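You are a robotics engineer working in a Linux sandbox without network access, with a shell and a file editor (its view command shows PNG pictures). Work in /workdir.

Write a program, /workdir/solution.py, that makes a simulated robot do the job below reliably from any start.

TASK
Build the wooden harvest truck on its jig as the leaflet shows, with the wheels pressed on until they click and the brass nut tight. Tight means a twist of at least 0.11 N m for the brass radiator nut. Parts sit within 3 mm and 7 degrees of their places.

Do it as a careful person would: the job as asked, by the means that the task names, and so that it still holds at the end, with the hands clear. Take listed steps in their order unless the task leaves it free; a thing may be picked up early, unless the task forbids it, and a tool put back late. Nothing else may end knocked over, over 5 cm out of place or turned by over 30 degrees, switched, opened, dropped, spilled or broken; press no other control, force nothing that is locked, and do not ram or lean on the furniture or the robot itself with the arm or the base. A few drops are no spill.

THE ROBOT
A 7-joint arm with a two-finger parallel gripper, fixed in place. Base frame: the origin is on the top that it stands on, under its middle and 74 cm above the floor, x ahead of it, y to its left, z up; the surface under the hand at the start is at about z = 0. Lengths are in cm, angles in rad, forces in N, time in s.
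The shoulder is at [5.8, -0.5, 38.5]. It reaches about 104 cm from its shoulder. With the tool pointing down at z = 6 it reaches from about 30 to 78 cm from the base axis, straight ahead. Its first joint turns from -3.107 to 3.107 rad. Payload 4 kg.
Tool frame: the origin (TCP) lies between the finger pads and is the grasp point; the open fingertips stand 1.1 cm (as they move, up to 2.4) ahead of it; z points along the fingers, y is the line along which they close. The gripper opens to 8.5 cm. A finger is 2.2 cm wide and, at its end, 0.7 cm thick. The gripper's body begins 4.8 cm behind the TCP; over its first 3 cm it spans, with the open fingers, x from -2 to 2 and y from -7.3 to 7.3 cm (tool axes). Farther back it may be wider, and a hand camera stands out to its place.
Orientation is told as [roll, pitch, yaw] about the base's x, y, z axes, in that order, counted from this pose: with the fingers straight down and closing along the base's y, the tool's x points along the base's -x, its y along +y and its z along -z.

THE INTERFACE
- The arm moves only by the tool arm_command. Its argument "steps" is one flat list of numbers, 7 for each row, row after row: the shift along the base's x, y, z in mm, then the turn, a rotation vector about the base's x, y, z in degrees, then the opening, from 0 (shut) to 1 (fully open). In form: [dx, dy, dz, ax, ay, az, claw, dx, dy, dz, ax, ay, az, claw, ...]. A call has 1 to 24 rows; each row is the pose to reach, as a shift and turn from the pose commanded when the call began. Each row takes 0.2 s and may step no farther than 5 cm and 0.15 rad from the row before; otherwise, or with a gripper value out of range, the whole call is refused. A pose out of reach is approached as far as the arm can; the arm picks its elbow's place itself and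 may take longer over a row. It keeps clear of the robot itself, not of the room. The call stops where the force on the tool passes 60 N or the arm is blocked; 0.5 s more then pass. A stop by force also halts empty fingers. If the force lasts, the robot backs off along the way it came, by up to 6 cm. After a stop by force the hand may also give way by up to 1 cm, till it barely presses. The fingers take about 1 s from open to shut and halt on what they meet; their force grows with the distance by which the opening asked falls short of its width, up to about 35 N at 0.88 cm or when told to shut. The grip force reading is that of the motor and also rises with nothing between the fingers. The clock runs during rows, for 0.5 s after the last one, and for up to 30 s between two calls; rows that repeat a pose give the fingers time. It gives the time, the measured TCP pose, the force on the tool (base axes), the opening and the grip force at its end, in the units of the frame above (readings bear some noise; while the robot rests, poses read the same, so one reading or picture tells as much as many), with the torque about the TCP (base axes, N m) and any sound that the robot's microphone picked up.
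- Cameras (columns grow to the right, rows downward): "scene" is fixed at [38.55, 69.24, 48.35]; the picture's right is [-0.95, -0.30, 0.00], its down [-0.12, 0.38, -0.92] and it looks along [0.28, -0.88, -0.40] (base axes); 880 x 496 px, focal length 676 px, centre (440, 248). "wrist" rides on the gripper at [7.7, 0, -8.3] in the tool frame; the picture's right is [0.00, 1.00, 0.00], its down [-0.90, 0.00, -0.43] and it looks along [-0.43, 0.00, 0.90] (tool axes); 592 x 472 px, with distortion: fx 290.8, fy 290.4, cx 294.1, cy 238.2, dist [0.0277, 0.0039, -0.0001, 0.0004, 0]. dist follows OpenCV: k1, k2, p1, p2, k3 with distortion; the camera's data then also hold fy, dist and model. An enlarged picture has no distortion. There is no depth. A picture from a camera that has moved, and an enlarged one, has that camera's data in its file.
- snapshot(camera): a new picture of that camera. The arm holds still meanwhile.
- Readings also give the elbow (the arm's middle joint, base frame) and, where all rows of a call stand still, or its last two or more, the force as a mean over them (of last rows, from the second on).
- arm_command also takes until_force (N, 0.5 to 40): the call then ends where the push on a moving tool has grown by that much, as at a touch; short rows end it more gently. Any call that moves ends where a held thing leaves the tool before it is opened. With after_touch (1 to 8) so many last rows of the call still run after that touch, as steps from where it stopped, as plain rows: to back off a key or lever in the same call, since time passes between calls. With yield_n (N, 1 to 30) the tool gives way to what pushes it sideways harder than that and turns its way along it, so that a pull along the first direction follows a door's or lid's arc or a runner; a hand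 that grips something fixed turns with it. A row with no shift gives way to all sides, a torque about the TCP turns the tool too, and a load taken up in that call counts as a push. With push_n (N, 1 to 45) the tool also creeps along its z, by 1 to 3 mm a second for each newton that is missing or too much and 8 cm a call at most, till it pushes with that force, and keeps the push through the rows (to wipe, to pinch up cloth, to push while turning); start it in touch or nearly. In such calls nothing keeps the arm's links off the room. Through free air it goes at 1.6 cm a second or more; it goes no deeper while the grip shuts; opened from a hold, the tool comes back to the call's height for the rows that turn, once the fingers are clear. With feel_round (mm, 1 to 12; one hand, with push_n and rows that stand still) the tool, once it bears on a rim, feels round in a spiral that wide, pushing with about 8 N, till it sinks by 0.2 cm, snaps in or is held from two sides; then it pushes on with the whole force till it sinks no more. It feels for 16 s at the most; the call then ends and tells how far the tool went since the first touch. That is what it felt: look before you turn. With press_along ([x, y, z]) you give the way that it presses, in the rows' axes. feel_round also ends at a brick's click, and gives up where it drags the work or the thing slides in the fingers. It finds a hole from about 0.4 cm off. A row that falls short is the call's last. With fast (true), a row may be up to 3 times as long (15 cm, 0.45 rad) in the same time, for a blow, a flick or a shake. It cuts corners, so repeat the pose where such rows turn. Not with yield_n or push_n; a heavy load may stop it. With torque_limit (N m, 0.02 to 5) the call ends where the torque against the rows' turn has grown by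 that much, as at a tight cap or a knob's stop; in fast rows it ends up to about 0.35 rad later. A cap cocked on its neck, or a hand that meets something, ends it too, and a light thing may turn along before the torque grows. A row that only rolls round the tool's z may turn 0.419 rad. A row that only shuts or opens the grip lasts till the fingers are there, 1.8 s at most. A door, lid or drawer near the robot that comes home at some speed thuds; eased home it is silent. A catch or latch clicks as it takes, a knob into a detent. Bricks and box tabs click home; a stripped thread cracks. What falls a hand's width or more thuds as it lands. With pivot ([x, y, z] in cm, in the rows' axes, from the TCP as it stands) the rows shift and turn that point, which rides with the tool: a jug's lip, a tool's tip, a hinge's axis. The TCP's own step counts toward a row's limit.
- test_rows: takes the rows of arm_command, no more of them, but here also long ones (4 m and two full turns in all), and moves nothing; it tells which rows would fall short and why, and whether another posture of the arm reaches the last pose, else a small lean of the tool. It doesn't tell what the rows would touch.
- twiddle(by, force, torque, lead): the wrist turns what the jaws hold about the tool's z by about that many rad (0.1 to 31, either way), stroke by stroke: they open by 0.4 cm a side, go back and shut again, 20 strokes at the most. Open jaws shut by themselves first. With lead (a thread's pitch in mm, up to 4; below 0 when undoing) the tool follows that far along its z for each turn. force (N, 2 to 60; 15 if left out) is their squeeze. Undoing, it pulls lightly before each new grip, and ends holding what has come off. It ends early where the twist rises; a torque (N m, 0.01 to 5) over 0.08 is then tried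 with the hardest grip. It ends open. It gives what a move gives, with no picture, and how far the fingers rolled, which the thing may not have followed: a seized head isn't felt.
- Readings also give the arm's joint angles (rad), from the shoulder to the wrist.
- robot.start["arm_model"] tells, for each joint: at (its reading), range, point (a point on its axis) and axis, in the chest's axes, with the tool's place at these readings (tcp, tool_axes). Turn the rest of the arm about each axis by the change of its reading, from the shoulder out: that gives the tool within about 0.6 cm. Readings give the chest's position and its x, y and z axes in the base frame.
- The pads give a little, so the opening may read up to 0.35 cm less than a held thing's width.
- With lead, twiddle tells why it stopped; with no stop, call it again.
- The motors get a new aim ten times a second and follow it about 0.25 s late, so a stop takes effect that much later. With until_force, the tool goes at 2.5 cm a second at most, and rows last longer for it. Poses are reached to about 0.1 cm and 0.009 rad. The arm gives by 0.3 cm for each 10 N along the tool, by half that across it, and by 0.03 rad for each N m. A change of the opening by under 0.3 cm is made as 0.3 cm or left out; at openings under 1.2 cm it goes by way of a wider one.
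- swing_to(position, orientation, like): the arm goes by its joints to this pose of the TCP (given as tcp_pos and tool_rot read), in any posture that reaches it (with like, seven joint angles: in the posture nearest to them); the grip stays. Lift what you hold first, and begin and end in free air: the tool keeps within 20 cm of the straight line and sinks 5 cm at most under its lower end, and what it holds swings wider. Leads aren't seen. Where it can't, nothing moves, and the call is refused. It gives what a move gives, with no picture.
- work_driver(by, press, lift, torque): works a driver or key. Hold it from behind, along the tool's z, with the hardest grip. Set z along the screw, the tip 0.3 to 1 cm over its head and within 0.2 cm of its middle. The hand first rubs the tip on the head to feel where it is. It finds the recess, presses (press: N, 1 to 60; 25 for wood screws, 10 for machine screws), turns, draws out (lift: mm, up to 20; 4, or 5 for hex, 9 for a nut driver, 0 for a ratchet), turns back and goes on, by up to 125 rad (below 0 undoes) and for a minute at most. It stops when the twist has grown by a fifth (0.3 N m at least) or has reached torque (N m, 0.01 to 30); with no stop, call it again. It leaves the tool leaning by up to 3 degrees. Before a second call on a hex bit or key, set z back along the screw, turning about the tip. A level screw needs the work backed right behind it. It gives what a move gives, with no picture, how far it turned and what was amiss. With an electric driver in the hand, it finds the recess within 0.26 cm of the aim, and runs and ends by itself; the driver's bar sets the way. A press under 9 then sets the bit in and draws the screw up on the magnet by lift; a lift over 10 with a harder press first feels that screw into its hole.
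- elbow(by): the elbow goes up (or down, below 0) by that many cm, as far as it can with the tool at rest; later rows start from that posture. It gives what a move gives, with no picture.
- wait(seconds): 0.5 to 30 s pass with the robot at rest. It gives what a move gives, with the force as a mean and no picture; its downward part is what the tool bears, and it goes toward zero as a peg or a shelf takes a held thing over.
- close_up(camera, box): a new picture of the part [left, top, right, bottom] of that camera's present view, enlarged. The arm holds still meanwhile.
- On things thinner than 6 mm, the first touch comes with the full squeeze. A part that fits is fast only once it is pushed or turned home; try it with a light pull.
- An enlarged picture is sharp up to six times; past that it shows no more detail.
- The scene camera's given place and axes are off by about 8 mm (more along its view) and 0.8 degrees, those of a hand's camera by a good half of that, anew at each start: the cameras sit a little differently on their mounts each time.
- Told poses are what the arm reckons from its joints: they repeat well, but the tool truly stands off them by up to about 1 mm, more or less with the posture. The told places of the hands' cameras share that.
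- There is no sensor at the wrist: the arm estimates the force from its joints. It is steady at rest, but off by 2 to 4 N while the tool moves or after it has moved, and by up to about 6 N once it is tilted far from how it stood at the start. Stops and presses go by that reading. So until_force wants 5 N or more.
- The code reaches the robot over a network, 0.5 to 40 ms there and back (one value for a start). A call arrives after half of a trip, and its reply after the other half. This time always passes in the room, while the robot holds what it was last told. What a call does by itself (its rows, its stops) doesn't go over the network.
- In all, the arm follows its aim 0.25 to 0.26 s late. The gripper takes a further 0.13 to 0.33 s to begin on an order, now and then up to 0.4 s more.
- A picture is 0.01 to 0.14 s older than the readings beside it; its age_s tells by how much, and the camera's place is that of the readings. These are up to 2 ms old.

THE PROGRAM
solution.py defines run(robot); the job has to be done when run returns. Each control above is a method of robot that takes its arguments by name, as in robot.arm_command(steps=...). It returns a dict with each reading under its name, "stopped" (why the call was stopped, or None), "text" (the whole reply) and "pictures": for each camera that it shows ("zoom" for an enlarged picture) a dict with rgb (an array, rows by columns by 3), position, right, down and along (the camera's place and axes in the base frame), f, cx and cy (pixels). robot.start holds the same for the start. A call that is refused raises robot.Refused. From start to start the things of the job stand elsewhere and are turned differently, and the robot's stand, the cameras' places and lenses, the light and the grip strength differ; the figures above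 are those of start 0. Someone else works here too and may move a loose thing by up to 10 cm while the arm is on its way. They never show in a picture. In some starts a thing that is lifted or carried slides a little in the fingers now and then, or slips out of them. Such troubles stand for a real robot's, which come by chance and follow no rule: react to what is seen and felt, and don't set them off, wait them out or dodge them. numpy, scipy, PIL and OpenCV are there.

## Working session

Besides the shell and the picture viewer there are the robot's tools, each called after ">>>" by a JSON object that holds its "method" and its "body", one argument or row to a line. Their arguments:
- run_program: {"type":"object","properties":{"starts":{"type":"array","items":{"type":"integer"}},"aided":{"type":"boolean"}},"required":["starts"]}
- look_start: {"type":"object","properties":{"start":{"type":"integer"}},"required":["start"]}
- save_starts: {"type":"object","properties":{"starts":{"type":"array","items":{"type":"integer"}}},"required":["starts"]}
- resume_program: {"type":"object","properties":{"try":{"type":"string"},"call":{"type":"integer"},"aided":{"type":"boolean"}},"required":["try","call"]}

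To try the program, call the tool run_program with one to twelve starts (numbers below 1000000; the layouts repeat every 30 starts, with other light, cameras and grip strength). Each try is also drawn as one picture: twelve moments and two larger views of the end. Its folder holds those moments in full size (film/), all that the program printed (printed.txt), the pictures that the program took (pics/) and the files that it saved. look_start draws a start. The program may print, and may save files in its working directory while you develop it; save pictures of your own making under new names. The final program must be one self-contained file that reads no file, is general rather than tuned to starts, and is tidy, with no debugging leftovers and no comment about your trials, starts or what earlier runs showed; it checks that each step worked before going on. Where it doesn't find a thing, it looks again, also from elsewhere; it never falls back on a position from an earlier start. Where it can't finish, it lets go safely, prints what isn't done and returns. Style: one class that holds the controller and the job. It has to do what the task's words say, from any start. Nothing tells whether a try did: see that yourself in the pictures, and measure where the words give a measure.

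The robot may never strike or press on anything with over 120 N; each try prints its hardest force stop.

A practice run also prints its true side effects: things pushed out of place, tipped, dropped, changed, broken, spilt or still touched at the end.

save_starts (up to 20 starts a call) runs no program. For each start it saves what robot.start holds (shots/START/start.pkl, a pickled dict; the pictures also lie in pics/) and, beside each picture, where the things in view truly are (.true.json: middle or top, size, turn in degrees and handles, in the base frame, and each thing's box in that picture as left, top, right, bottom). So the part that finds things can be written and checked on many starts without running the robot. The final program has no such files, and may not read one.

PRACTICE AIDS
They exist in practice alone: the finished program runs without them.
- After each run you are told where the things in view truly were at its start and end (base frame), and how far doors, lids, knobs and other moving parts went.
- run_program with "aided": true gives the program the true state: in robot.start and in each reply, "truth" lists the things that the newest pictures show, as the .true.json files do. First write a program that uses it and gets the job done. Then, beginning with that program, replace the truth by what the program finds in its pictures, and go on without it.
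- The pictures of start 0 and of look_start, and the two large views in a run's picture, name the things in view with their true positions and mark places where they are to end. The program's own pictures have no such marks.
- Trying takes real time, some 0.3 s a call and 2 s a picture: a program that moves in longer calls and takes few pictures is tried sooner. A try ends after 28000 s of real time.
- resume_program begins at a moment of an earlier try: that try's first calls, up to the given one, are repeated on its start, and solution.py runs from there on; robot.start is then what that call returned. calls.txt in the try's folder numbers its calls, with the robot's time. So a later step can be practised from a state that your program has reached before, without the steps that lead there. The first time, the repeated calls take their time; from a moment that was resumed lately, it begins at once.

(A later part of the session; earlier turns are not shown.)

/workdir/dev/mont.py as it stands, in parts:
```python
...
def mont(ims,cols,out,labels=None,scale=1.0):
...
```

```bash
cd /workdir && ls -la . dev dev/src runs && cat dev/src/10_head.py && cat dev/base.py
```

```text
.:
total 40
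drwxr-xr-x  7 agent agent 4096 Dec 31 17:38 .
drwxr-xr-x 22 root  root  4096 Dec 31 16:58 ..
drwxr-xr-x  3 agent agent 4096 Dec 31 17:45 dev
drwxr-xr-x  2 agent agent 4096 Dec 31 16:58 pics
drwxr-xr-x  6 agent agent 4096 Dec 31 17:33 runs
drwxr-xr-x 22 agent agent 4096 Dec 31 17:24 shots
-rw-r--r--  1 agent agent 5902 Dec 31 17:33 solution.py
drwxr-xr-x  3 agent agent 4096 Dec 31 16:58 start0

dev:
total 68
drwxr-xr-x 3 agent agent 4096 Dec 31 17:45 .
drwxr-xr-x 7 agent agent 4096 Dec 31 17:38 ..
-rw-r--r-- 1 agent agent 2968 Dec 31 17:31 ba0.py
-rw-r--r-- 1 agent agent 3404 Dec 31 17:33 base.py
-rw-r--r-- 1 agent agent  761 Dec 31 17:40 cal.pkl
-rw-r--r-- 1 agent agent 5344 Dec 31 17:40 fitlib.py
-rw-r--r-- 1 agent agent 2021 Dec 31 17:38 geo1.py
-rw-r--r-- 1 agent agent 3594 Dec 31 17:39 geo2.py
-rw-r--r-- 1 agent agent 1791 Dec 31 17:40 geo3.py
-rw-r--r-- 1 agent agent 1492 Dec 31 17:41 geo4.py
-rw-r--r-- 1 agent agent 3982 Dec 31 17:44 geo5.py
-rw-r--r-- 1 agent agent  392 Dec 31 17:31 he0.npy
-rw-r--r-- 1 agent agent 2489 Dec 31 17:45 kin_test.py
-rw-r--r-- 1 agent agent 1242 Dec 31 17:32 lay.py
-rw-r--r-- 1 agent agent  954 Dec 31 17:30 mont.py
drwxr-xr-x 2 agent agent 4096 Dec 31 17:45 src

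dev/src:
total 12
drwxr-xr-x 2 agent agent 4096 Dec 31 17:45 .
drwxr-xr-x 3 agent agent 4096 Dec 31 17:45 ..
-rw-r--r-- 1 agent agent 3876 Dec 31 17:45 10_head.py

runs:
total 24
drwxr-xr-x 6 agent agent 4096 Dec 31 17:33 .
drwxr-xr-x 7 agent agent 4096 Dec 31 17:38 ..
drwxr-xr-x 4 agent agent 4096 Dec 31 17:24 002_start0
drwxr-xr-x 4 agent agent 4096 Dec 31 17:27 003_start0
drwxr-xr-x 4 agent agent 4096 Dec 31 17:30 004_start0
drwxr-xr-x 4 agent agent 4096 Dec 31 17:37 005_start9
"""Builds the wooden harvest truck on its jig, in the order of the leaflet.

Lengths are in cm and poses are 4 x 4 matrices. Parts are located by fitting their outlines to
pictures of the hand camera, which is first calibrated on the holes in the chassis.
"""
from itertools import product
from types import SimpleNamespace

import cv2
import numpy as np
from scipy.optimize import least_squares
from scipy.spatial.transform import Rotation


def frame(at=(0, 0, 0), turn=(0, 0, 0)):
    """The pose with this origin and this rotation vector."""
    pose = np.eye(4)
    pose[:3, :3] = Rotation.from_rotvec(turn).as_matrix()
    pose[:3, 3] = at
    return pose


def flat(x=0.0, y=0.0, z=0.0, yaw=0.0):
    """An upright pose."""
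    cos, sin = np.cos(yaw), np.sin(yaw)
    return np.array([[cos, -sin, 0, x], [sin, cos, 0, y], [0, 0, 1, z], [0, 0, 0, 1]])


def apply(pose, points):
    """The points, given in the frame of a pose (or of each pose of a stack), in the outer frame."""
    return np.asarray(points, float) @ np.swapaxes(pose[..., :3, :3], -1, -2) + (
        pose[..., None, :3, 3] if pose.ndim > 2 else pose[:3, 3])


def shifted(pose, shift):
    """The pose moved by a shift along the outer axes."""
    pose = np.array(pose)
    pose[..., :3, 3] += shift
    return pose


def turn_between(a, b):
    """The rotation vector, in the outer axes, that turns pose a into pose b."""
    return Rotation.from_matrix(b[..., :3, :3] @ np.swapaxes(a[..., :3, :3], -1, -2)).as_rotvec()


def heading(pose):
    return np.arctan2(pose[1, 0], pose[0, 0])


def rounded(corners, radius):
    """Points whose hull is that of the corners, grown by the radius."""
    around, up = np.meshgrid(np.arange(16) * np.pi / 8, np.linspace(-np.pi / 2, np.pi / 2, 9))
    ball = np.stack([np.cos(around) * np.cos(up), np.sin(around) * np.cos(up), np.sin(up)], -1)
    points = np.asarray(corners, float)[:, None] + radius * ball.reshape(-1, 3)
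    return np.unique(points.reshape(-1, 3).round(6), axis=0)


def block(low, high, radius=0.0):
    """Points of a box, with rounded edges if a radius is given."""
    corners = np.array(list(product(*zip(np.add(low, radius), np.subtract(high, radius)))))
    return rounded(corners, radius) if radius else corners


def turned(profile, at=(0, 0, 0), axis=2, count=40):
    """Points of a turned piece, from (radius, height) pairs along one of the axes."""
    angle = np.arange(count) * 2 * np.pi / count
    rings = [np.c_[r * np.cos(angle), r * np.sin(angle), np.full(count, h)] for r, h in profile]
    return np.roll(np.concatenate(rings), axis - 2, axis=1) + at


inv, norm = np.linalg.inv, np.linalg.norm
UP = np.array([0.0, 0.0, 1.0])
TOOL_DOWN = np.diag([-1.0, 1.0, -1.0, 1.0])
FULL_OPENING = 8.5

# The robot's own stand, as boxes (low corner, high corner) in the base frame.
STAND = [((-10.5, -13.5, 6.8), (12.3, 21.5, 10.2)), ((-10, -10, 0), (10, 10, 7)),
         ((-8.5, 14, 10), (-1.5, 21, 90)), ((0.5, -5.5, 10), (11.5, 5.5, 33))]

# The chassis. Its frame lies in the middle of the deck, with x toward the tailgate.
DECK_HEIGHT = 4.2
HOLES = np.array([[x, side * y, 0] for x, y in ((-10.9, 1.4), (3.5, 2.45), (9.3, 2.45), (11.15, 1.2))
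                  for side in (1, -1)])
PINS = [(-8.3, 4.2), (-5.5, 1.3), (-2.1, 1.3), (0.3, 1.3), (4.4, 2.9), (8.4, 2.9)]
AXLES = [(x, side) for side in (1, -1) for x in (-7.3, 6.9)]

# The leaflet's steps: the part, and its place in the frame of the chassis.
STEPS = [('wheel', flat(x, 4.1 * side, -0.7, 0 if side > 0 else np.pi)) for x, side in AXLES] + [
    ('cab', flat(-0.9)), ('grille', flat(-10.9, yaw=np.pi / 2)), ('hood', flat(-7.1)),
    ('nut', flat(-8.3, 0, 3.4)), ('bale', flat(6.4)), ('side', flat(6.4, 2.45)), ('side', flat(6.4, -2.45)),
    ('tailgate', flat(11.15, yaw=np.pi / 2)), ('orange pumpkin', flat(4.4, 0, 1.6)),
    ('white pumpkin', flat(8.4, 0, 1.6))]
import numpy as np, pickle, time, os
from scipy.spatial.transform import Rotation as Rot
R0=np.diag([-1.,1,-1])
def Rz(a): return Rot.from_euler('z',a).as_matrix()
def pose_of(r): return np.array(r['tcp_pos'],float), Rot.from_euler('xyz',r['tool_rot']).as_matrix()@R0
def tool(yaw,tilt=0,side=0):
    return Rz(np.radians(yaw))@Rot.from_euler('y',-np.radians(tilt)).as_matrix()@Rot.from_euler('x',np.radians(side)).as_matrix()@R0
class B:
    def __init__(s,robot):
        s.r=robot; s.last=robot.start; s.claw=min(1,robot.start['opening']/8.5); s.log=[]
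    def rec(s,r,tag=''):
        if 'tcp_pos' in r: s.last=r
        return r
    def pose(s): return pose_of(s.last)
    def go(s,p,R=None,claw=None,step=3.0,hold=1,**kw):
        if claw is not None: s.claw=claw
        while True:
            p0,Ra=s.pose()
            if R is None: R=Ra
            d=np.array(p,float)-p0; w=Rot.from_matrix(R@Ra.T).as_rotvec()
            n=int(max(1,np.ceil(np.linalg.norm(d)/step),np.ceil(np.linalg.norm(w)/0.14)))
            m=min(n,24-hold)
            rows=[[*(d*10*k/n),*np.degrees(w*k/n),s.claw] for k in range(1,m+1)]
            if m==n: rows+= [rows[-1]]*hold
            t=time.time()
            r=s.rec(s.r.arm_command(steps=[float(x) for row in rows for x in row],**kw))
            s.dt=time.time()-t
            if m==n or r['stopped']: return r
    def shot(s,tag,cam='wrist',box=None):
        r=s.r.snapshot(camera=cam) if box is None else s.r.close_up(camera=cam,box=[int(b) for b in box])
        pic=list(r['pictures'].values())[0]
        s.log.append(dict(tag=tag,pic=pic,read={k:v for k,v in s.last.items() if k!='pictures'},truth=r.get('truth')))
        return r
    def save(s,name='log.pkl'): pickle.dump(s.log,open(name,'wb'))
    def view(s,target,yaw,dist,elev=64.5,z_safe=None):
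        """camera looks at target from dist, view direction heading yaw (deg), elev below horizon"""
        R=tool(yaw,64.5-elev)
        along=R@np.array([-0.43,0,0.903])
        cam=np.array(target,float)-along*dist
        p=cam-R@np.array([7.7,0,-8.3])
        s.goy(p,yaw,64.5-elev)
        s.rec(s.r.wait(seconds=0.5))
    def goy(s,p,yaw,tilt=0):
        p0,Ra=s.pose()
        y0=np.degrees(np.arctan2(Ra[1,1],Ra[0,1]))-90
        az0=np.degrees(np.arctan2(p0[1],p0[0]-6)); az=np.degrees(np.arctan2(p[1],p[0]-6))
        a0=(y0-az0+5)%360-5+az0; a1=(yaw-az)%360+az
        n=int(abs(a1-a0)//120)+1
        for k in range(1,n+1):
            r=s.go(p0+(np.array(p)-p0)*k/n,tool(a0+(a1-a0)*k/n,tilt*k/n),step=4)
            if r['stopped'] or 'out of reach' in r['text']: print('!!',p,yaw,r['text'][-300:])
    def zoom(s,tag,target,size,cam='wrist'):
        if cam=='wrist':
            p,R=s.pose(); c=p+R@np.array([7.7,0,-8.3]); A=np.array([[0,1,0],[-0.903,0,-0.43],[-0.43,0,0.903]])@R.T; f,cx,cy=290.8,294,238; W,H=592,472
        else:
            P=s.r.start['pictures']['scene'] if 'scene' in s.r.start['pictures'] else s.scene
            c=P['position']; A=np.array([P['right'],P['down'],P['along']]); f,cx,cy=P['f'],P['cx'],P['cy']; W,H=880,496
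        v=A@(np.array(target)-c); u=np.array([cx,cy])+f*v[:2]/v[2]; w=min(W,max(W/6,f*size/v[2])); h=w*H/W
        u=np.clip(u,[w/2,h/2],[W-w/2,H-h/2])
        return s.shot(tag,cam,[u[0]-w/2,u[1]-h/2,u[0]+w/2,u[1]+h/2])
    def grip(s,claw,n=3):
        s.claw=claw
        return s.rec(s.r.arm_command(steps=[0,0,0,0,0,0,claw]*n))
```

```bash
cd /workdir && cat dev/kin_test.py && cat dev/fitlib.py && cat dev/ba0.py && cat dev/lay.py && cat dev/mont.py
```

```text
import sys; sys.path.insert(0,'dev')
exec(open('dev/src/10_head.py').read())
import pickle,time
from lay import things,short
class K:
    def __init__(self,start):
        m=start['arm_model']; self.q0=np.array(m['at']); self.limits=np.array(m['range']); chest=np.array(start['chest position'])
        self.points=np.array(m['point'])+chest; self.axes=np.array(m['axis']); self.axes/=norm(self.axes,axis=1,keepdims=True)
        self.home=np.eye(4); self.home[:3,:3]=Rotation.from_matrix(np.array(m['tool_axes']).T).as_matrix(); self.home[:3,3]=m['tcp']+chest
    def forward(self,q):
        q=np.atleast_2d(q); pose=np.tile(np.eye(4),(len(q),1,1)); points,axes=[],[]
        for point,axis,angle in zip(self.points,self.axes,(q-self.q0).T):
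            points.append(pose[:,:3,:3]@point+pose[:,:3,3]); axes.append(pose[:,:3,:3]@axis)
            link=np.tile(np.eye(4),(len(q),1,1)); link[:,:3,:3]=Rotation.from_rotvec(angle[:,None]*axis).as_matrix(); link[:,:3,3]=point-link[:,:3,:3]@point
            pose=pose@link
        return pose@self.home,np.stack(points,1),np.stack(axes,1)
if __name__=='__main__':
    np.set_printoptions(precision=2,suppress=True,linewidth=160)
    for s,f in ((9,'runs/005_start9/log.pkl'),(0,'runs/004_start0/log.pkl')):
        d=pickle.load(open(f'shots/{s}/start.pkl','rb')); k=K(d); L=pickle.load(open(f,'rb'))
        q=np.array([l['read']['joint angles'] for l in L]); T,P,A=k.forward(q)
        print(np.abs(T[:,:3,3]-[l['read']['tcp_pos'] for l in L]).max(0)); print(k.forward(np.zeros(7)))
        if s==0: print(q[::5])
    for s in range(20):
        out=[]
        for t in things(s):
            if short(t['name']) in('side','grille','tailgate'):
                c=np.array(t['centre']); c[2]=t['foot_top_z'][1]; a=np.radians(t['yaw']+(0 if 'side' in t['name'] else 90)); res=[]
                for aa,off in ((a,0),(a,2.9 if 'side' in t['name'] else 1.5),(a+np.pi/2,0)):
                    best=None
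                    for th in sorted(np.radians(np.arange(-70,71,2)),key=abs):
                        u=np.array([np.cos(aa),np.sin(aa),0])
                        for o in (off,-off):
                            W=c+o*u+(31+1)*(u*np.sin(th)+UP*np.cos(th)); dd=norm(W-[6,0,38.5])
                            if 25.5<dd<72.7 and best is None: best=np.degrees(abs(th))
                    res.append(best)
                if res[0]!=0: out.append(f"{short(t['name'])} {[None if r is None else round(r) for r in res]}")
        print(s,out)
import numpy as np, cv2, pickle
from scipy.optimize import least_squares
from scipy.spatial.transform import Rotation as Rot
def frame(p=(0,0,0),rv=(0,0,0)):
    T=np.eye(4); T[:3,:3]=Rot.from_rotvec(rv).as_matrix(); T[:3,3]=p; return T
def app(T,P): return np.asarray(P)@T[:3,:3].T+T[:3,3]
def told(pic):
    T=np.eye(4); T[:3,:3]=Rot.from_matrix(np.array([pic['right'],pic['down'],pic['along']]).T).as_matrix(); T[:3,3]=pic['position']; return T
class V:
    def __init__(s,pic,D=np.eye(4)):
        s.pic=pic; s.T0=told(pic); s.T=s.T0@D; s.f=pic['f']; s.c=np.array([pic['cx'],pic['cy']])-0.5; s.rgb=pic['rgb']
        s.img=cv2.GaussianBlur(np.log(s.rgb.astype(np.float32)+12),(0,0),0.8)
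    def proj(s,P):
        v=(np.atleast_2d(P)-s.T[:3,3])@s.T[:3,:3]; return s.c+s.f*v[:,:2]/v[:,2:]
    def back(s,uv,z):
        d=np.c_[(np.atleast_2d(uv)-s.c)/s.f,np.ones(len(np.atleast_2d(uv)))]@s.T[:3,:3].T
        return s.T[:3,3]+d*((z-s.T[2,3])/d[:,2:])
def ball(n=12):
    a,b=np.meshgrid(np.arange(2*n)*np.pi/n,np.linspace(-np.pi/2,np.pi/2,n+1)); return np.c_[(np.cos(a)*np.cos(b)).ravel(),(np.sin(a)*np.cos(b)).ravel(),np.sin(b).ravel()]
BALL=ball(8)
def rounded(P,r): return (np.asarray(P,float)[:,None]+r*BALL).reshape(-1,3)
def box(lo,hi,r=0):
    P=np.array([[x,y,z] for x in (lo[0]+r,hi[0]-r) for y in (lo[1]+r,hi[1]-r) for z in (lo[2]+r,hi[2]-r)]); return rounded(P,r) if r else P
def lathe(prof,at=(0,0,0),axis=2,n=48):
    a=np.arange(n)*2*np.pi/n
    P=np.concatenate([np.c_[r*np.cos(a),r*np.sin(a),np.full(n,z)] for r,z in prof]); return np.roll(P,axis-2,1)+at
def outline(v,P,step=4):
    uv=v.proj(P); i=cv2.convexHull(uv.astype(np.float32),returnPoints=False)[:,0]; j=np.roll(i,-1)
    e=uv[j]-uv[i]; L=np.linalg.norm(e,axis=1)+1e-9; cum=np.r_[0,np.cumsum(L)]
    s=np.arange(step/2,cum[-1],step); k=np.searchsorted(cum,s)-1; t=(s-cum[k])/L[k]
    n=np.c_[e[k,1],-e[k,0]]/L[k,None]
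    return i[k],j[k],t,n
def edges(v,uv,n,rng):
    t=np.arange(-rng-1,rng+1.01,0.5,dtype=np.float32)
    X=(uv[:,None]+t[:,None]*n[:,None]).astype(np.float32)
    pr=cv2.remap(v.img,X[...,0],X[...,1],cv2.INTER_LINEAR,borderMode=cv2.BORDER_REPLICATE)
    d=pr[:,2:]-pr[:,:-2]; m=d.mean(2,keepdims=True); g=np.sqrt((m[...,0]**2)+4*((d-m)**2).sum(2)); tt=t[1:-1]
    w=g*np.exp(-0.5*(tt/rng)**2); k=w[:,1:-1].argmax(1)+1; r=np.arange(len(k))
    a,b,c=g[r,k-1],g[r,k],g[r,k+1]; off=np.clip(0.5*(a-c)/np.minimum(a-2*b+c,-1e-6),-1,1)
    H,W=v.img.shape[:2]; ok=(uv[:,0]>2)&(uv[:,1]>2)&(uv[:,0]<W-3)&(uv[:,1]<H-3)&(b>0.03)
    return tt[k]+0.5*off,b,ok
def shapefit(views,fn,x0,free=None,sched=(0.4,0.25,0.15,0.08,0.05,0.04,0.04),keep=None,show=None,sig=None):
    """fn(x)-> list of point sets in the base frame; every set is fitted by its convex outline"""
    x=np.array(x0,float); x0=x.copy(); free=np.arange(len(x)) if free is None else np.array(free)
    for rg in sched:
        S=fn(x); obs=[]
        for vi,v in enumerate(views):
            for pi,P in enumerate(S):
                i,j,t,n=outline(v,P); X=P[i]+(P[j]-P[i])*t[:,None]
                if not len(X): continue
                sc=v.f/np.linalg.norm(X.mean(0)-v.T[:3,3]); uv=v.proj(X)
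                o,g,ok=edges(v,uv,n,max(2,int(rg*sc)))
                if keep: ok&=keep(vi,pi,X,n)
                obs.append((v,pi,i[ok],j[ok],t[ok],n[ok],((uv*n).sum(1)+o)[ok],sc,vi))
        def res(y):
            z=x.copy(); z[free]=y; S=fn(z)
            return np.concatenate([((v.proj(S[pi][i]+(S[pi][j]-S[pi][i])*t[:,None])*n).sum(1)-d)/sc for v,pi,i,j,t,n,d,sc,_ in obs if len(i)]+[(y-x0[free])*0.02])
        s=least_squares(res,x[free],loss='cauchy',f_scale=max(rg/4,0.012),max_nfev=12); x[free]=s.x
    print('n',len(s.fun),'med',np.median(np.abs(s.fun)).round(4))
    if show:
        from mont import mont
        S=fn(x); ims=[]
        for v in views:
            im=v.rgb.copy()
            for P in S:
                h=cv2.convexHull(v.proj(P).astype(np.float32)); cv2.polylines(im,[(h*16).astype(np.int32)],True,(255,0,255),1,cv2.LINE_AA,4)
            ims.append(im)
        mont(ims,min(3,len(ims)),show)
    return x
HOLES=np.array([[-10.9,1.4],[-10.9,-1.4],[3.5,2.45],[3.5,-2.45],[9.3,2.45],[9.3,-2.45],[11.15,1.2],[11.15,-1.2]])
def calib(L,idx,ch0):
    from ba0 import blobs
    B={i:blobs(L[i]['pic']) for i in idx}; x=np.r_[np.zeros(6),ch0,4.1,0,0]
    def un(x): return frame(x[:3],x[3:6]),frame([x[6],x[7],x[9]],[0,0,x[8]])@frame(rv=[x[10],x[11],0])
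    Vs={i:V(L[i]['pic']) for i in idx}; H=np.c_[HOLES,np.zeros(8)]
    for tol in (1,0.4,0.15):
        D,C=un(x); obs=[]
        for i in idx:
            v=Vs[i]; v.T=v.T0@D; W=app(C,H); uv=v.proj(W)
            for j in range(8):
                if not len(B[i]): continue
                d=np.linalg.norm(B[i][:,:2]-uv[j],axis=1); sc=v.f/np.linalg.norm(W[j]-v.T[:3,3])
                if d.min()<tol*sc and 0.2<B[i][d.argmin(),2]/sc<0.45: obs.append((v,j,B[i][d.argmin(),:2],sc))
        def res(x):
            D,C=un(x); W=app(C,H)
            for v in Vs.values(): v.T=v.T0@D
            return np.concatenate([(v.proj(W[j])[0]-uv)/sc for v,j,uv,sc in obs])
        s=least_squares(res,x,loss='soft_l1',f_scale=0.03); x=s.x
    print('calib',len(obs),np.sqrt(np.mean(s.fun**2)).round(4),x[:3].round(3),np.degrees(x[3:6]).round(2),x[[6,7,9]].round(3),np.degrees(x[[8,10,11]]).round(2))
    return un(x)
import pickle,numpy as np,cv2
from scipy.optimize import least_squares
from scipy.spatial.transform import Rotation as Rot
L=pickle.load(open('runs/004_start0/log.pkl','rb'))
def proj(pic,X,he,df=0,dc=(0,0)):
    A=np.array([pic['right'],pic['down'],pic['along']]); c=np.array(pic['position'])+A.T@he[:3]
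    A=Rot.from_rotvec(he[3:6]).as_matrix()@A
    v=(np.atleast_2d(X)-c)@A.T; x=v[:,:2]/v[:,2:]
    f=np.array([pic['f'],pic.get('fy',pic['f'])])
    if 'dist' in pic:
        k1,k2,p1,p2,k3=pic['dist']; r2=(x**2).sum(1,keepdims=True)
        x=x*(1+k1*r2+k2*r2**2)+np.c_[2*p1*x[:,0]*x[:,1]+p2*(r2[:,0]+2*x[:,0]**2),p1*(r2[:,0]+2*x[:,1]**2)+2*p2*x[:,0]*x[:,1]]
    return x*f*(1+df)+[pic['cx'],pic['cy']]+np.array(dc)
def world(P,ch):
    return np.atleast_2d(P)@Rot.from_euler('z',ch[2]).as_matrix().T+[ch[0],ch[1],0]
H0=np.array([[-10.7,1.4],[-10.7,-1.4],[3.7,2.45],[3.7,-2.45],[9.7,2.45],[9.7,-2.45],[11.2,1.2],[11.2,-1.2]]); H0=np.c_[H0,np.full(8,4.2)]
ch0=np.array([57.3,-10.7,np.radians(135)])
def blobs(pic):
    g=pic['rgb'].astype(np.float32).mean(2); g=cv2.GaussianBlur(g,(0,0),0.7)
    k=int(pic['f']/20*1.2)|1
    bg=cv2.morphologyEx(g,cv2.MORPH_CLOSE,cv2.getStructuringElement(cv2.MORPH_ELLIPSE,(k,k)))
    m=(g<0.58*bg).astype(np.uint8); n,lab,st,ce=cv2.connectedComponentsWithStats(m); out=[]
    for i in range(1,n):
        if st[i,4]<8: continue
        ys,xs=np.nonzero(lab==i); C=np.cov(xs,ys); ev=np.linalg.eigvalsh(C)
        if ev[0]<=0: continue
        fill=st[i,4]/(4*np.pi*np.sqrt(ev.prod()))
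        if fill>0.985 and ev[1]/ev[0]<5 and xs.min()>0 and ys.min()>0 and xs.max()<g.shape[1]-1 and ys.max()<g.shape[0]-1: out.append([*ce[i],2*np.sqrt(ev[1])])
    return np.array(out).reshape(-1,3)
if __name__=='__main__':
    B=[blobs(l['pic']) for l in L[:44]]
    x=np.r_[np.zeros(6),H0.ravel(),0,0,0]
    for tol in (1.0,0.5,0.25,0.15):
        obs=[]
        for i,l in enumerate(L[:44]):
            pic=l['pic']
            if not len(B[i]): continue
            W=world(x[6:30].reshape(8,3),ch0); uv=proj(pic,W,x[:6])
            for j in range(8):
                d=np.linalg.norm(B[i][:,:2]-uv[j],axis=1); sc=pic['f']/np.linalg.norm(W[j]-pic['position'])
                if d.min()<tol*sc and 0.2<B[i][d.argmin(),2]/sc<0.45: obs.append((i,j,B[i][d.argmin(),:2],sc,B[i][d.argmin(),2]/sc))
        def res(x):
            W=world(x[6:30].reshape(8,3),ch0)
            return np.concatenate([(proj(L[i]['pic'],W[j],x[:6],x[30],x[31:33])[0]-uv)/sc for i,j,uv,sc,_ in obs])
        s=least_squares(res,x,loss='soft_l1',f_scale=0.03); x=s.x
        print(tol,len(obs),np.sqrt(np.mean(s.fun**2)))
    np.set_printoptions(precision=3,suppress=True)
    print(x[:3],np.degrees(x[3:6]),x[30:]); print(x[6:30].reshape(8,3)); print(np.median([o[4] for o in obs]))
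    r=s.fun.reshape(-1,2)
    for v in range(11):
        m=np.array([o[0]//4==v for o in obs]); print(L[v*4]['tag'],m.sum(),r[m].mean(0),r[m].std(0))
    np.save('dev/he0.npy',x)
import json,numpy as np,pickle
def things(s):
    T={}
    for c in ('scene','wrist'):
        for t in json.load(open(f'/workdir/shots/{s}/pics/000_{c}.true.json'))['things']: T[(t['name'],tuple(t['centre']))]=t
    return list(T.values())
def short(n): return n.split()[0] if ('pumpkin' in n) else (n.split()[0]+'_holder' if 'holder' in n else n.split()[-1])
if __name__=='__main__':
  sizes={}
  for s in range(20):
    T=things(s)
    for t in T: sizes.setdefault(short(t['name']),set()).add((tuple(t['size']),tuple(t['foot_top_z'])))
    ch=[t for t in T if 'chassis' in t['name']]
    rr=' '.join(f"{short(t['name'])}:{np.hypot(t['centre'][0]-6,t['centre'][1]):.0f}" for t in T if not 27<np.hypot(t['centre'][0]-6,t['centre'][1])<70)
    if not ch: print(s,'no chassis',rr); continue
    c=np.array(ch[0]['centre'][:2]); a=np.radians(ch[0]['yaw']); R=np.array([[np.cos(a),np.sin(a)],[-np.sin(a),np.cos(a)]])
    f=lambda p:'%.0f,%.0f'%tuple(R@(np.array(p[:2])-c))
    print(s,'base',f([0,0]),'|',' '.join(f"{short(t['name'])[:4]} {f(t['centre'])}@{(t['yaw']-ch[0]['yaw']+180)%360-180:.0f}" for t in T if short(t['name']) in('leaflet','cab','hood','nut','bale','white','orange','grille')),'||',rr)
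  for k,v in sizes.items(): print(k,v)
import sys,pickle,numpy as np,cv2
from PIL import Image, ImageDraw
def mont(ims,cols,out,labels=None,scale=1.0):
    ims=[Image.fromarray(np.ascontiguousarray(i)) if isinstance(i,np.ndarray) else i for i in ims]
    if scale!=1: ims=[i.resize((int(i.width*scale),int(i.height*scale)),Image.LANCZOS) for i in ims]
    w=max(i.width for i in ims); h=max(i.height for i in ims); rows=(len(ims)+cols-1)//cols
    W=Image.new('RGB',(w*cols,h*rows))
    for k,i in enumerate(ims):
        if labels: ImageDraw.Draw(i).text((4,4),str(labels[k]),fill=(255,0,255))
        W.paste(i,((k%cols)*w,(k//cols)*h))
    W.save(out)
if __name__=='__main__':
    L=pickle.load(open(sys.argv[1],'rb'))
    if len(sys.argv)==2:
        print([(i,l['tag']) for i,l in enumerate(L)])
    else:
        idx=eval(sys.argv[2]); mont([L[i]['pic']['rgb'] for i in idx],int(sys.argv[3]),'/tmp/m.png',[f"{i} {L[i]['tag']}" for i in idx],float(sys.argv[4]) if len(sys.argv)>4 else 1)
```

View /workdir/start0/pics/000_scene.png

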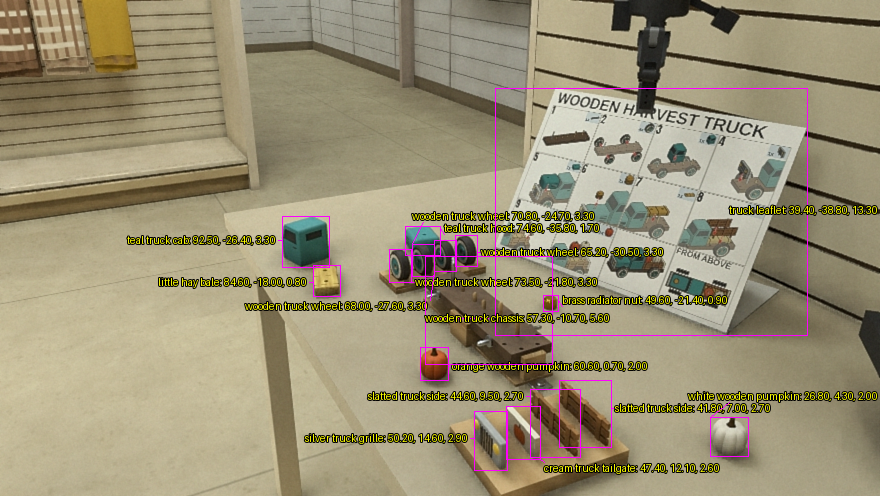

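```bash
cd /workdir && python3 - <<'E'
import sys; sys.path.insert(0,'dev')
import pickle
from mont import mont
ims=[pickle.load(open(f'shots/{s}/start.pkl','rb'))['pictures']['scene']['rgb'] for s in range(20)]
mont(ims,4,'/tmp/m.png',list(range(20)),0.55)
E
python3 dev/lay.py; python3 -c "
import pickle
d=pickle.load(open('shots/0/start.pkl','rb'))
print(d.keys()); print(d['arm_model']); print({k:v for k,v in d['pictures']['wrist'].items() if k!='rgb'})
"
```

```text
0 base 48,33 | hood -30,6@171 cab -36,-14@17 gril 23,-13@87 bale -24,-14@164 oran 6,-10@-73 whit 32,11@-70 nut -2,13@-169 leaf -7,33@17 || hood:77 cab:90 bale:81 white:21 wheel:71
1 no chassis hood:79 cab:71
2 base 53,-12 | hood -42,7@152 cab -26,-7@-26 gril 32,1@117 bale 2,12@5 oran -2,-11@119 whit 35,-9@-108 nut -32,-15@-133 || hood:91 cab:73 tailgate:23 grille:20 white:12 wheel:71 wheel:74 nut:79
3 base 53,-12 | hood -26,-16@165 cab -33,7@12 gril 28,4@118 bale 1,-9@-83 oran 21,-12@-150 whit 42,3@130 nut 13,-8@-112 || hood:75 cab:83 grille:24 white:12 wheel:71
4 base 53,-12 | hood -30,14@-169 cab -38,-6@-13 gril 23,-6@99 bale 2,13@115 oran 33,-1@-134 whit 46,6@118 nut -32,-15@-34 || hood:81 cab:86 tailgate:27 grille:25 orange:18 white:18 wheel:70 wheel:71 wheel:71 wheel:72 nut:79 wheel_holder:71
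5 base 48,33 | hood -16,11@-142 cab -27,2@5 gril 28,-11@97 bale 13,-15@143 oran 17,14@-94 whit 28,7@32 nut 6,6@-20 leaf 1,31@-4 || cab:75 white:27 wheel:79 wheel:76 wheel:75 wheel:73
6 base -42,23 | hood -10,10@159 cab -33,6@4 gril 23,-13@112 bale -0,10@-122 oran 12,15@132 whit 43,-12@131 nut -1,-12@-73 leaf -1,29@5 || cab:13 white:86 wheel:26 wheel:24
7 base -52,33 | hood -17,-10@149 cab -31,-3@33 gril 26,-10@94 bale 14,-13@91 oran 7,-17@-73 whit 7,9@-63 nut -42,-9@97 || side:83 side:81 tailgate:84 grille:86 bale:77 orange:73
8 base -52,33 | hood -22,-16@146 cab -37,-3@-12 gril 27,-14@123 bale 5,-10@-14 oran -9,8@-55 whit 7,12@-163 nut 1,14@-77 leaf 12,30@-9 || side:82 side:79 tailgate:85 grille:89
9 base -47,28 | hood -5,10@42 cab -33,-4@11 gril 25,-11@70 bale -11,-16@40 oran 9,13@-163 whit 14,7@-25 nut 5,8@-140 leaf -0,33@7 || side:76 side:76 tailgate:76 grille:76
10 base 48,33 | hood -32,20@-95 cab -34,-13@-15 gril 27,-14@81 bale -7,9@-55 oran 0,-13@-102 whit 47,2@157 nut 3,11@18 || hood:75 cab:89 wheel:76 wheel:74 wheel:71
11 no chassis side:75 side:74 tailgate:76 grille:78 white:88 wheel:27 wheel:24
12 base -52,23 | hood -28,-10@-96 cab -35,1@-33 gril 26,-8@88 bale 3,8@-110 oran 43,3@76 whit 18,16@152 nut -6,10@170 leaf -11,27@1 || cab:22 side:77 side:76 tailgate:78 grille:79 orange:92 wheel:26
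13 base 48,33 | hood -4,-15@131 cab -24,-14@-36 gril 26,-11@109 bale 2,13@-86 oran 38,-0@-74 whit 27,16@82 nut -32,-9@168 leaf -13,32@1 || cab:81 white:23 wheel:73 wheel:71 nut:85
14 base 48,-7 | hood -36,20@19 cab -31,-8@-25 gril 25,-2@110 bale -4,16@169 oran -14,-8@-119 whit 40,8@10 nut 7,10@128 || hood:83 cab:73 side:23 side:26 tailgate:20 grille:18 white:16
15 no chassis bale:73 orange:86 white:84 wheel:26 wheel:24 nut:20 wheel_holder:27
16 no chassis hood:78 cab:79 wheel:75 wheel:73 wheel:71 nut:77
17 base 53,18 | hood -36,10@164 cab -32,-6@0 gril 24,-12@64 bale 2,-12@18 oran 40,-12@-12 whit 26,8@-122 nut -21,-4@-108 leaf 5,33@0 || hood:86 cab:86 white:26 wheel:71 nut:74
18 no chassis hood:86 cab:85 white:14 wheel:71 wheel:72 wheel:73 wheel:75
19 base -52,18 | hood -17,-10@-113 cab -29,-12@-6 gril 23,-2@83 bale 6,-14@40 oran 5,11@-33 whit 35,7@64 nut 19,-14@115 || side:72 side:72 tailgate:72 grille:72 white:83 wheel:24 wheel:24 wheel:24 wheel:26 nut:72
hood {((6.4, 4.8, 3.4), (0.0, 3.4))}
cab {((5.6, 5.8, 6.6), (0.0, 6.6))}
side {((8.4, 0.7, 3.9), (0.7, 4.6))}
tailgate {((0.7, 5.6, 3.7), (0.7, 4.4))}
grille {((0.8, 5.6, 4.3), (0.7, 5.0))}
bale {((8.0, 3.8, 1.6), (0.0, 1.6))}
orange {((3.6, 3.6, 3.9), (0.0, 3.9))}
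white {((3.6, 3.6, 3.9), (0.0, 3.9))}
wheel {((5.0, 5.0, 1.6), (0.7, 5.9))}
nut {((2.1, 2.1, 1.7), (0.0, 1.7))}
leaflet {((42.0, 19.3, 26.5), (0.0, 26.5))}
chassis {((23.4, 6.0, 5.6), (2.8, 8.4))}
wheel_holder {((6.4, 16.4, 1.3), (0.0, 1.3))}
rail_holder {((11.2, 15.0, 1.8), (0.0, 1.8))}
dict_keys(['stopped', 'text', 'time', 'tcp_pos', 'tool_rot', 'wrist_force', 'torque', 'opening', 'grip_force', 'joint angles', 'elbow', 'chest position', 'chest axes', 'pictures', 'arm_model'])
{'at': [-0.41103, 0.36408, 0.31782, 1.75179, -0.12776, 1.04528, -2.36894], 'range': [[-3.05433, 3.05433], [-2.19911, 2.19911], [-3.05433, 3.05433], [0.03491, 2.53073], [-3.05433, 3.05433], [-2.04204, 2.04204], [-3.05433, 3.05433]], 'point': [[6.0, 0.0, -12.83], [5.79, -0.49, 0.0], [12.4, -4.07, 19.66], [19.68, -6.58, 39.25], [32.99, -18.71, 28.74], [39.56, -25.11, 23.44], [39.57, -25.12, 6.69]], 'axis': [[0.0, 0.0, 1.0], [0.3995, 0.9167, 0.0], [-0.3264, 0.1422, -0.9345], [0.6472, 0.7542, -0.1112], [-0.6189, 0.605, 0.5009], [0.6986, 0.7155, -0.001], [0.0001, 0.0013, 1.0]], 'slides': [False, False, False, False, False, False, False], 'tcp': [39.57, -25.14, -7.51], 'tool_axes': [[-1.0, 0.0007, 0.0001], [0.0007, 1.0, -0.0013], [-0.0001, -0.0013, -1.0]]}
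{'position': array([ 31.98, -25.1 ,  39.2 ]), 'right': array([ 2.e-04,  1.e+00, -2.e-03]), 'down': array([9.028e-01, 7.000e-04, 4.301e-01]), 'along': array([ 0.4301, -0.0019, -0.9028]), 'f': 290.8, 'cx': 294.1, 'cy': 238.2, 'fy': 290.4, 'dist': array([ 0.0277,  0.0039, -0.0001,  0.0004,  0.    ]), 'model': 'radial', 'age_s': 0.047}
```

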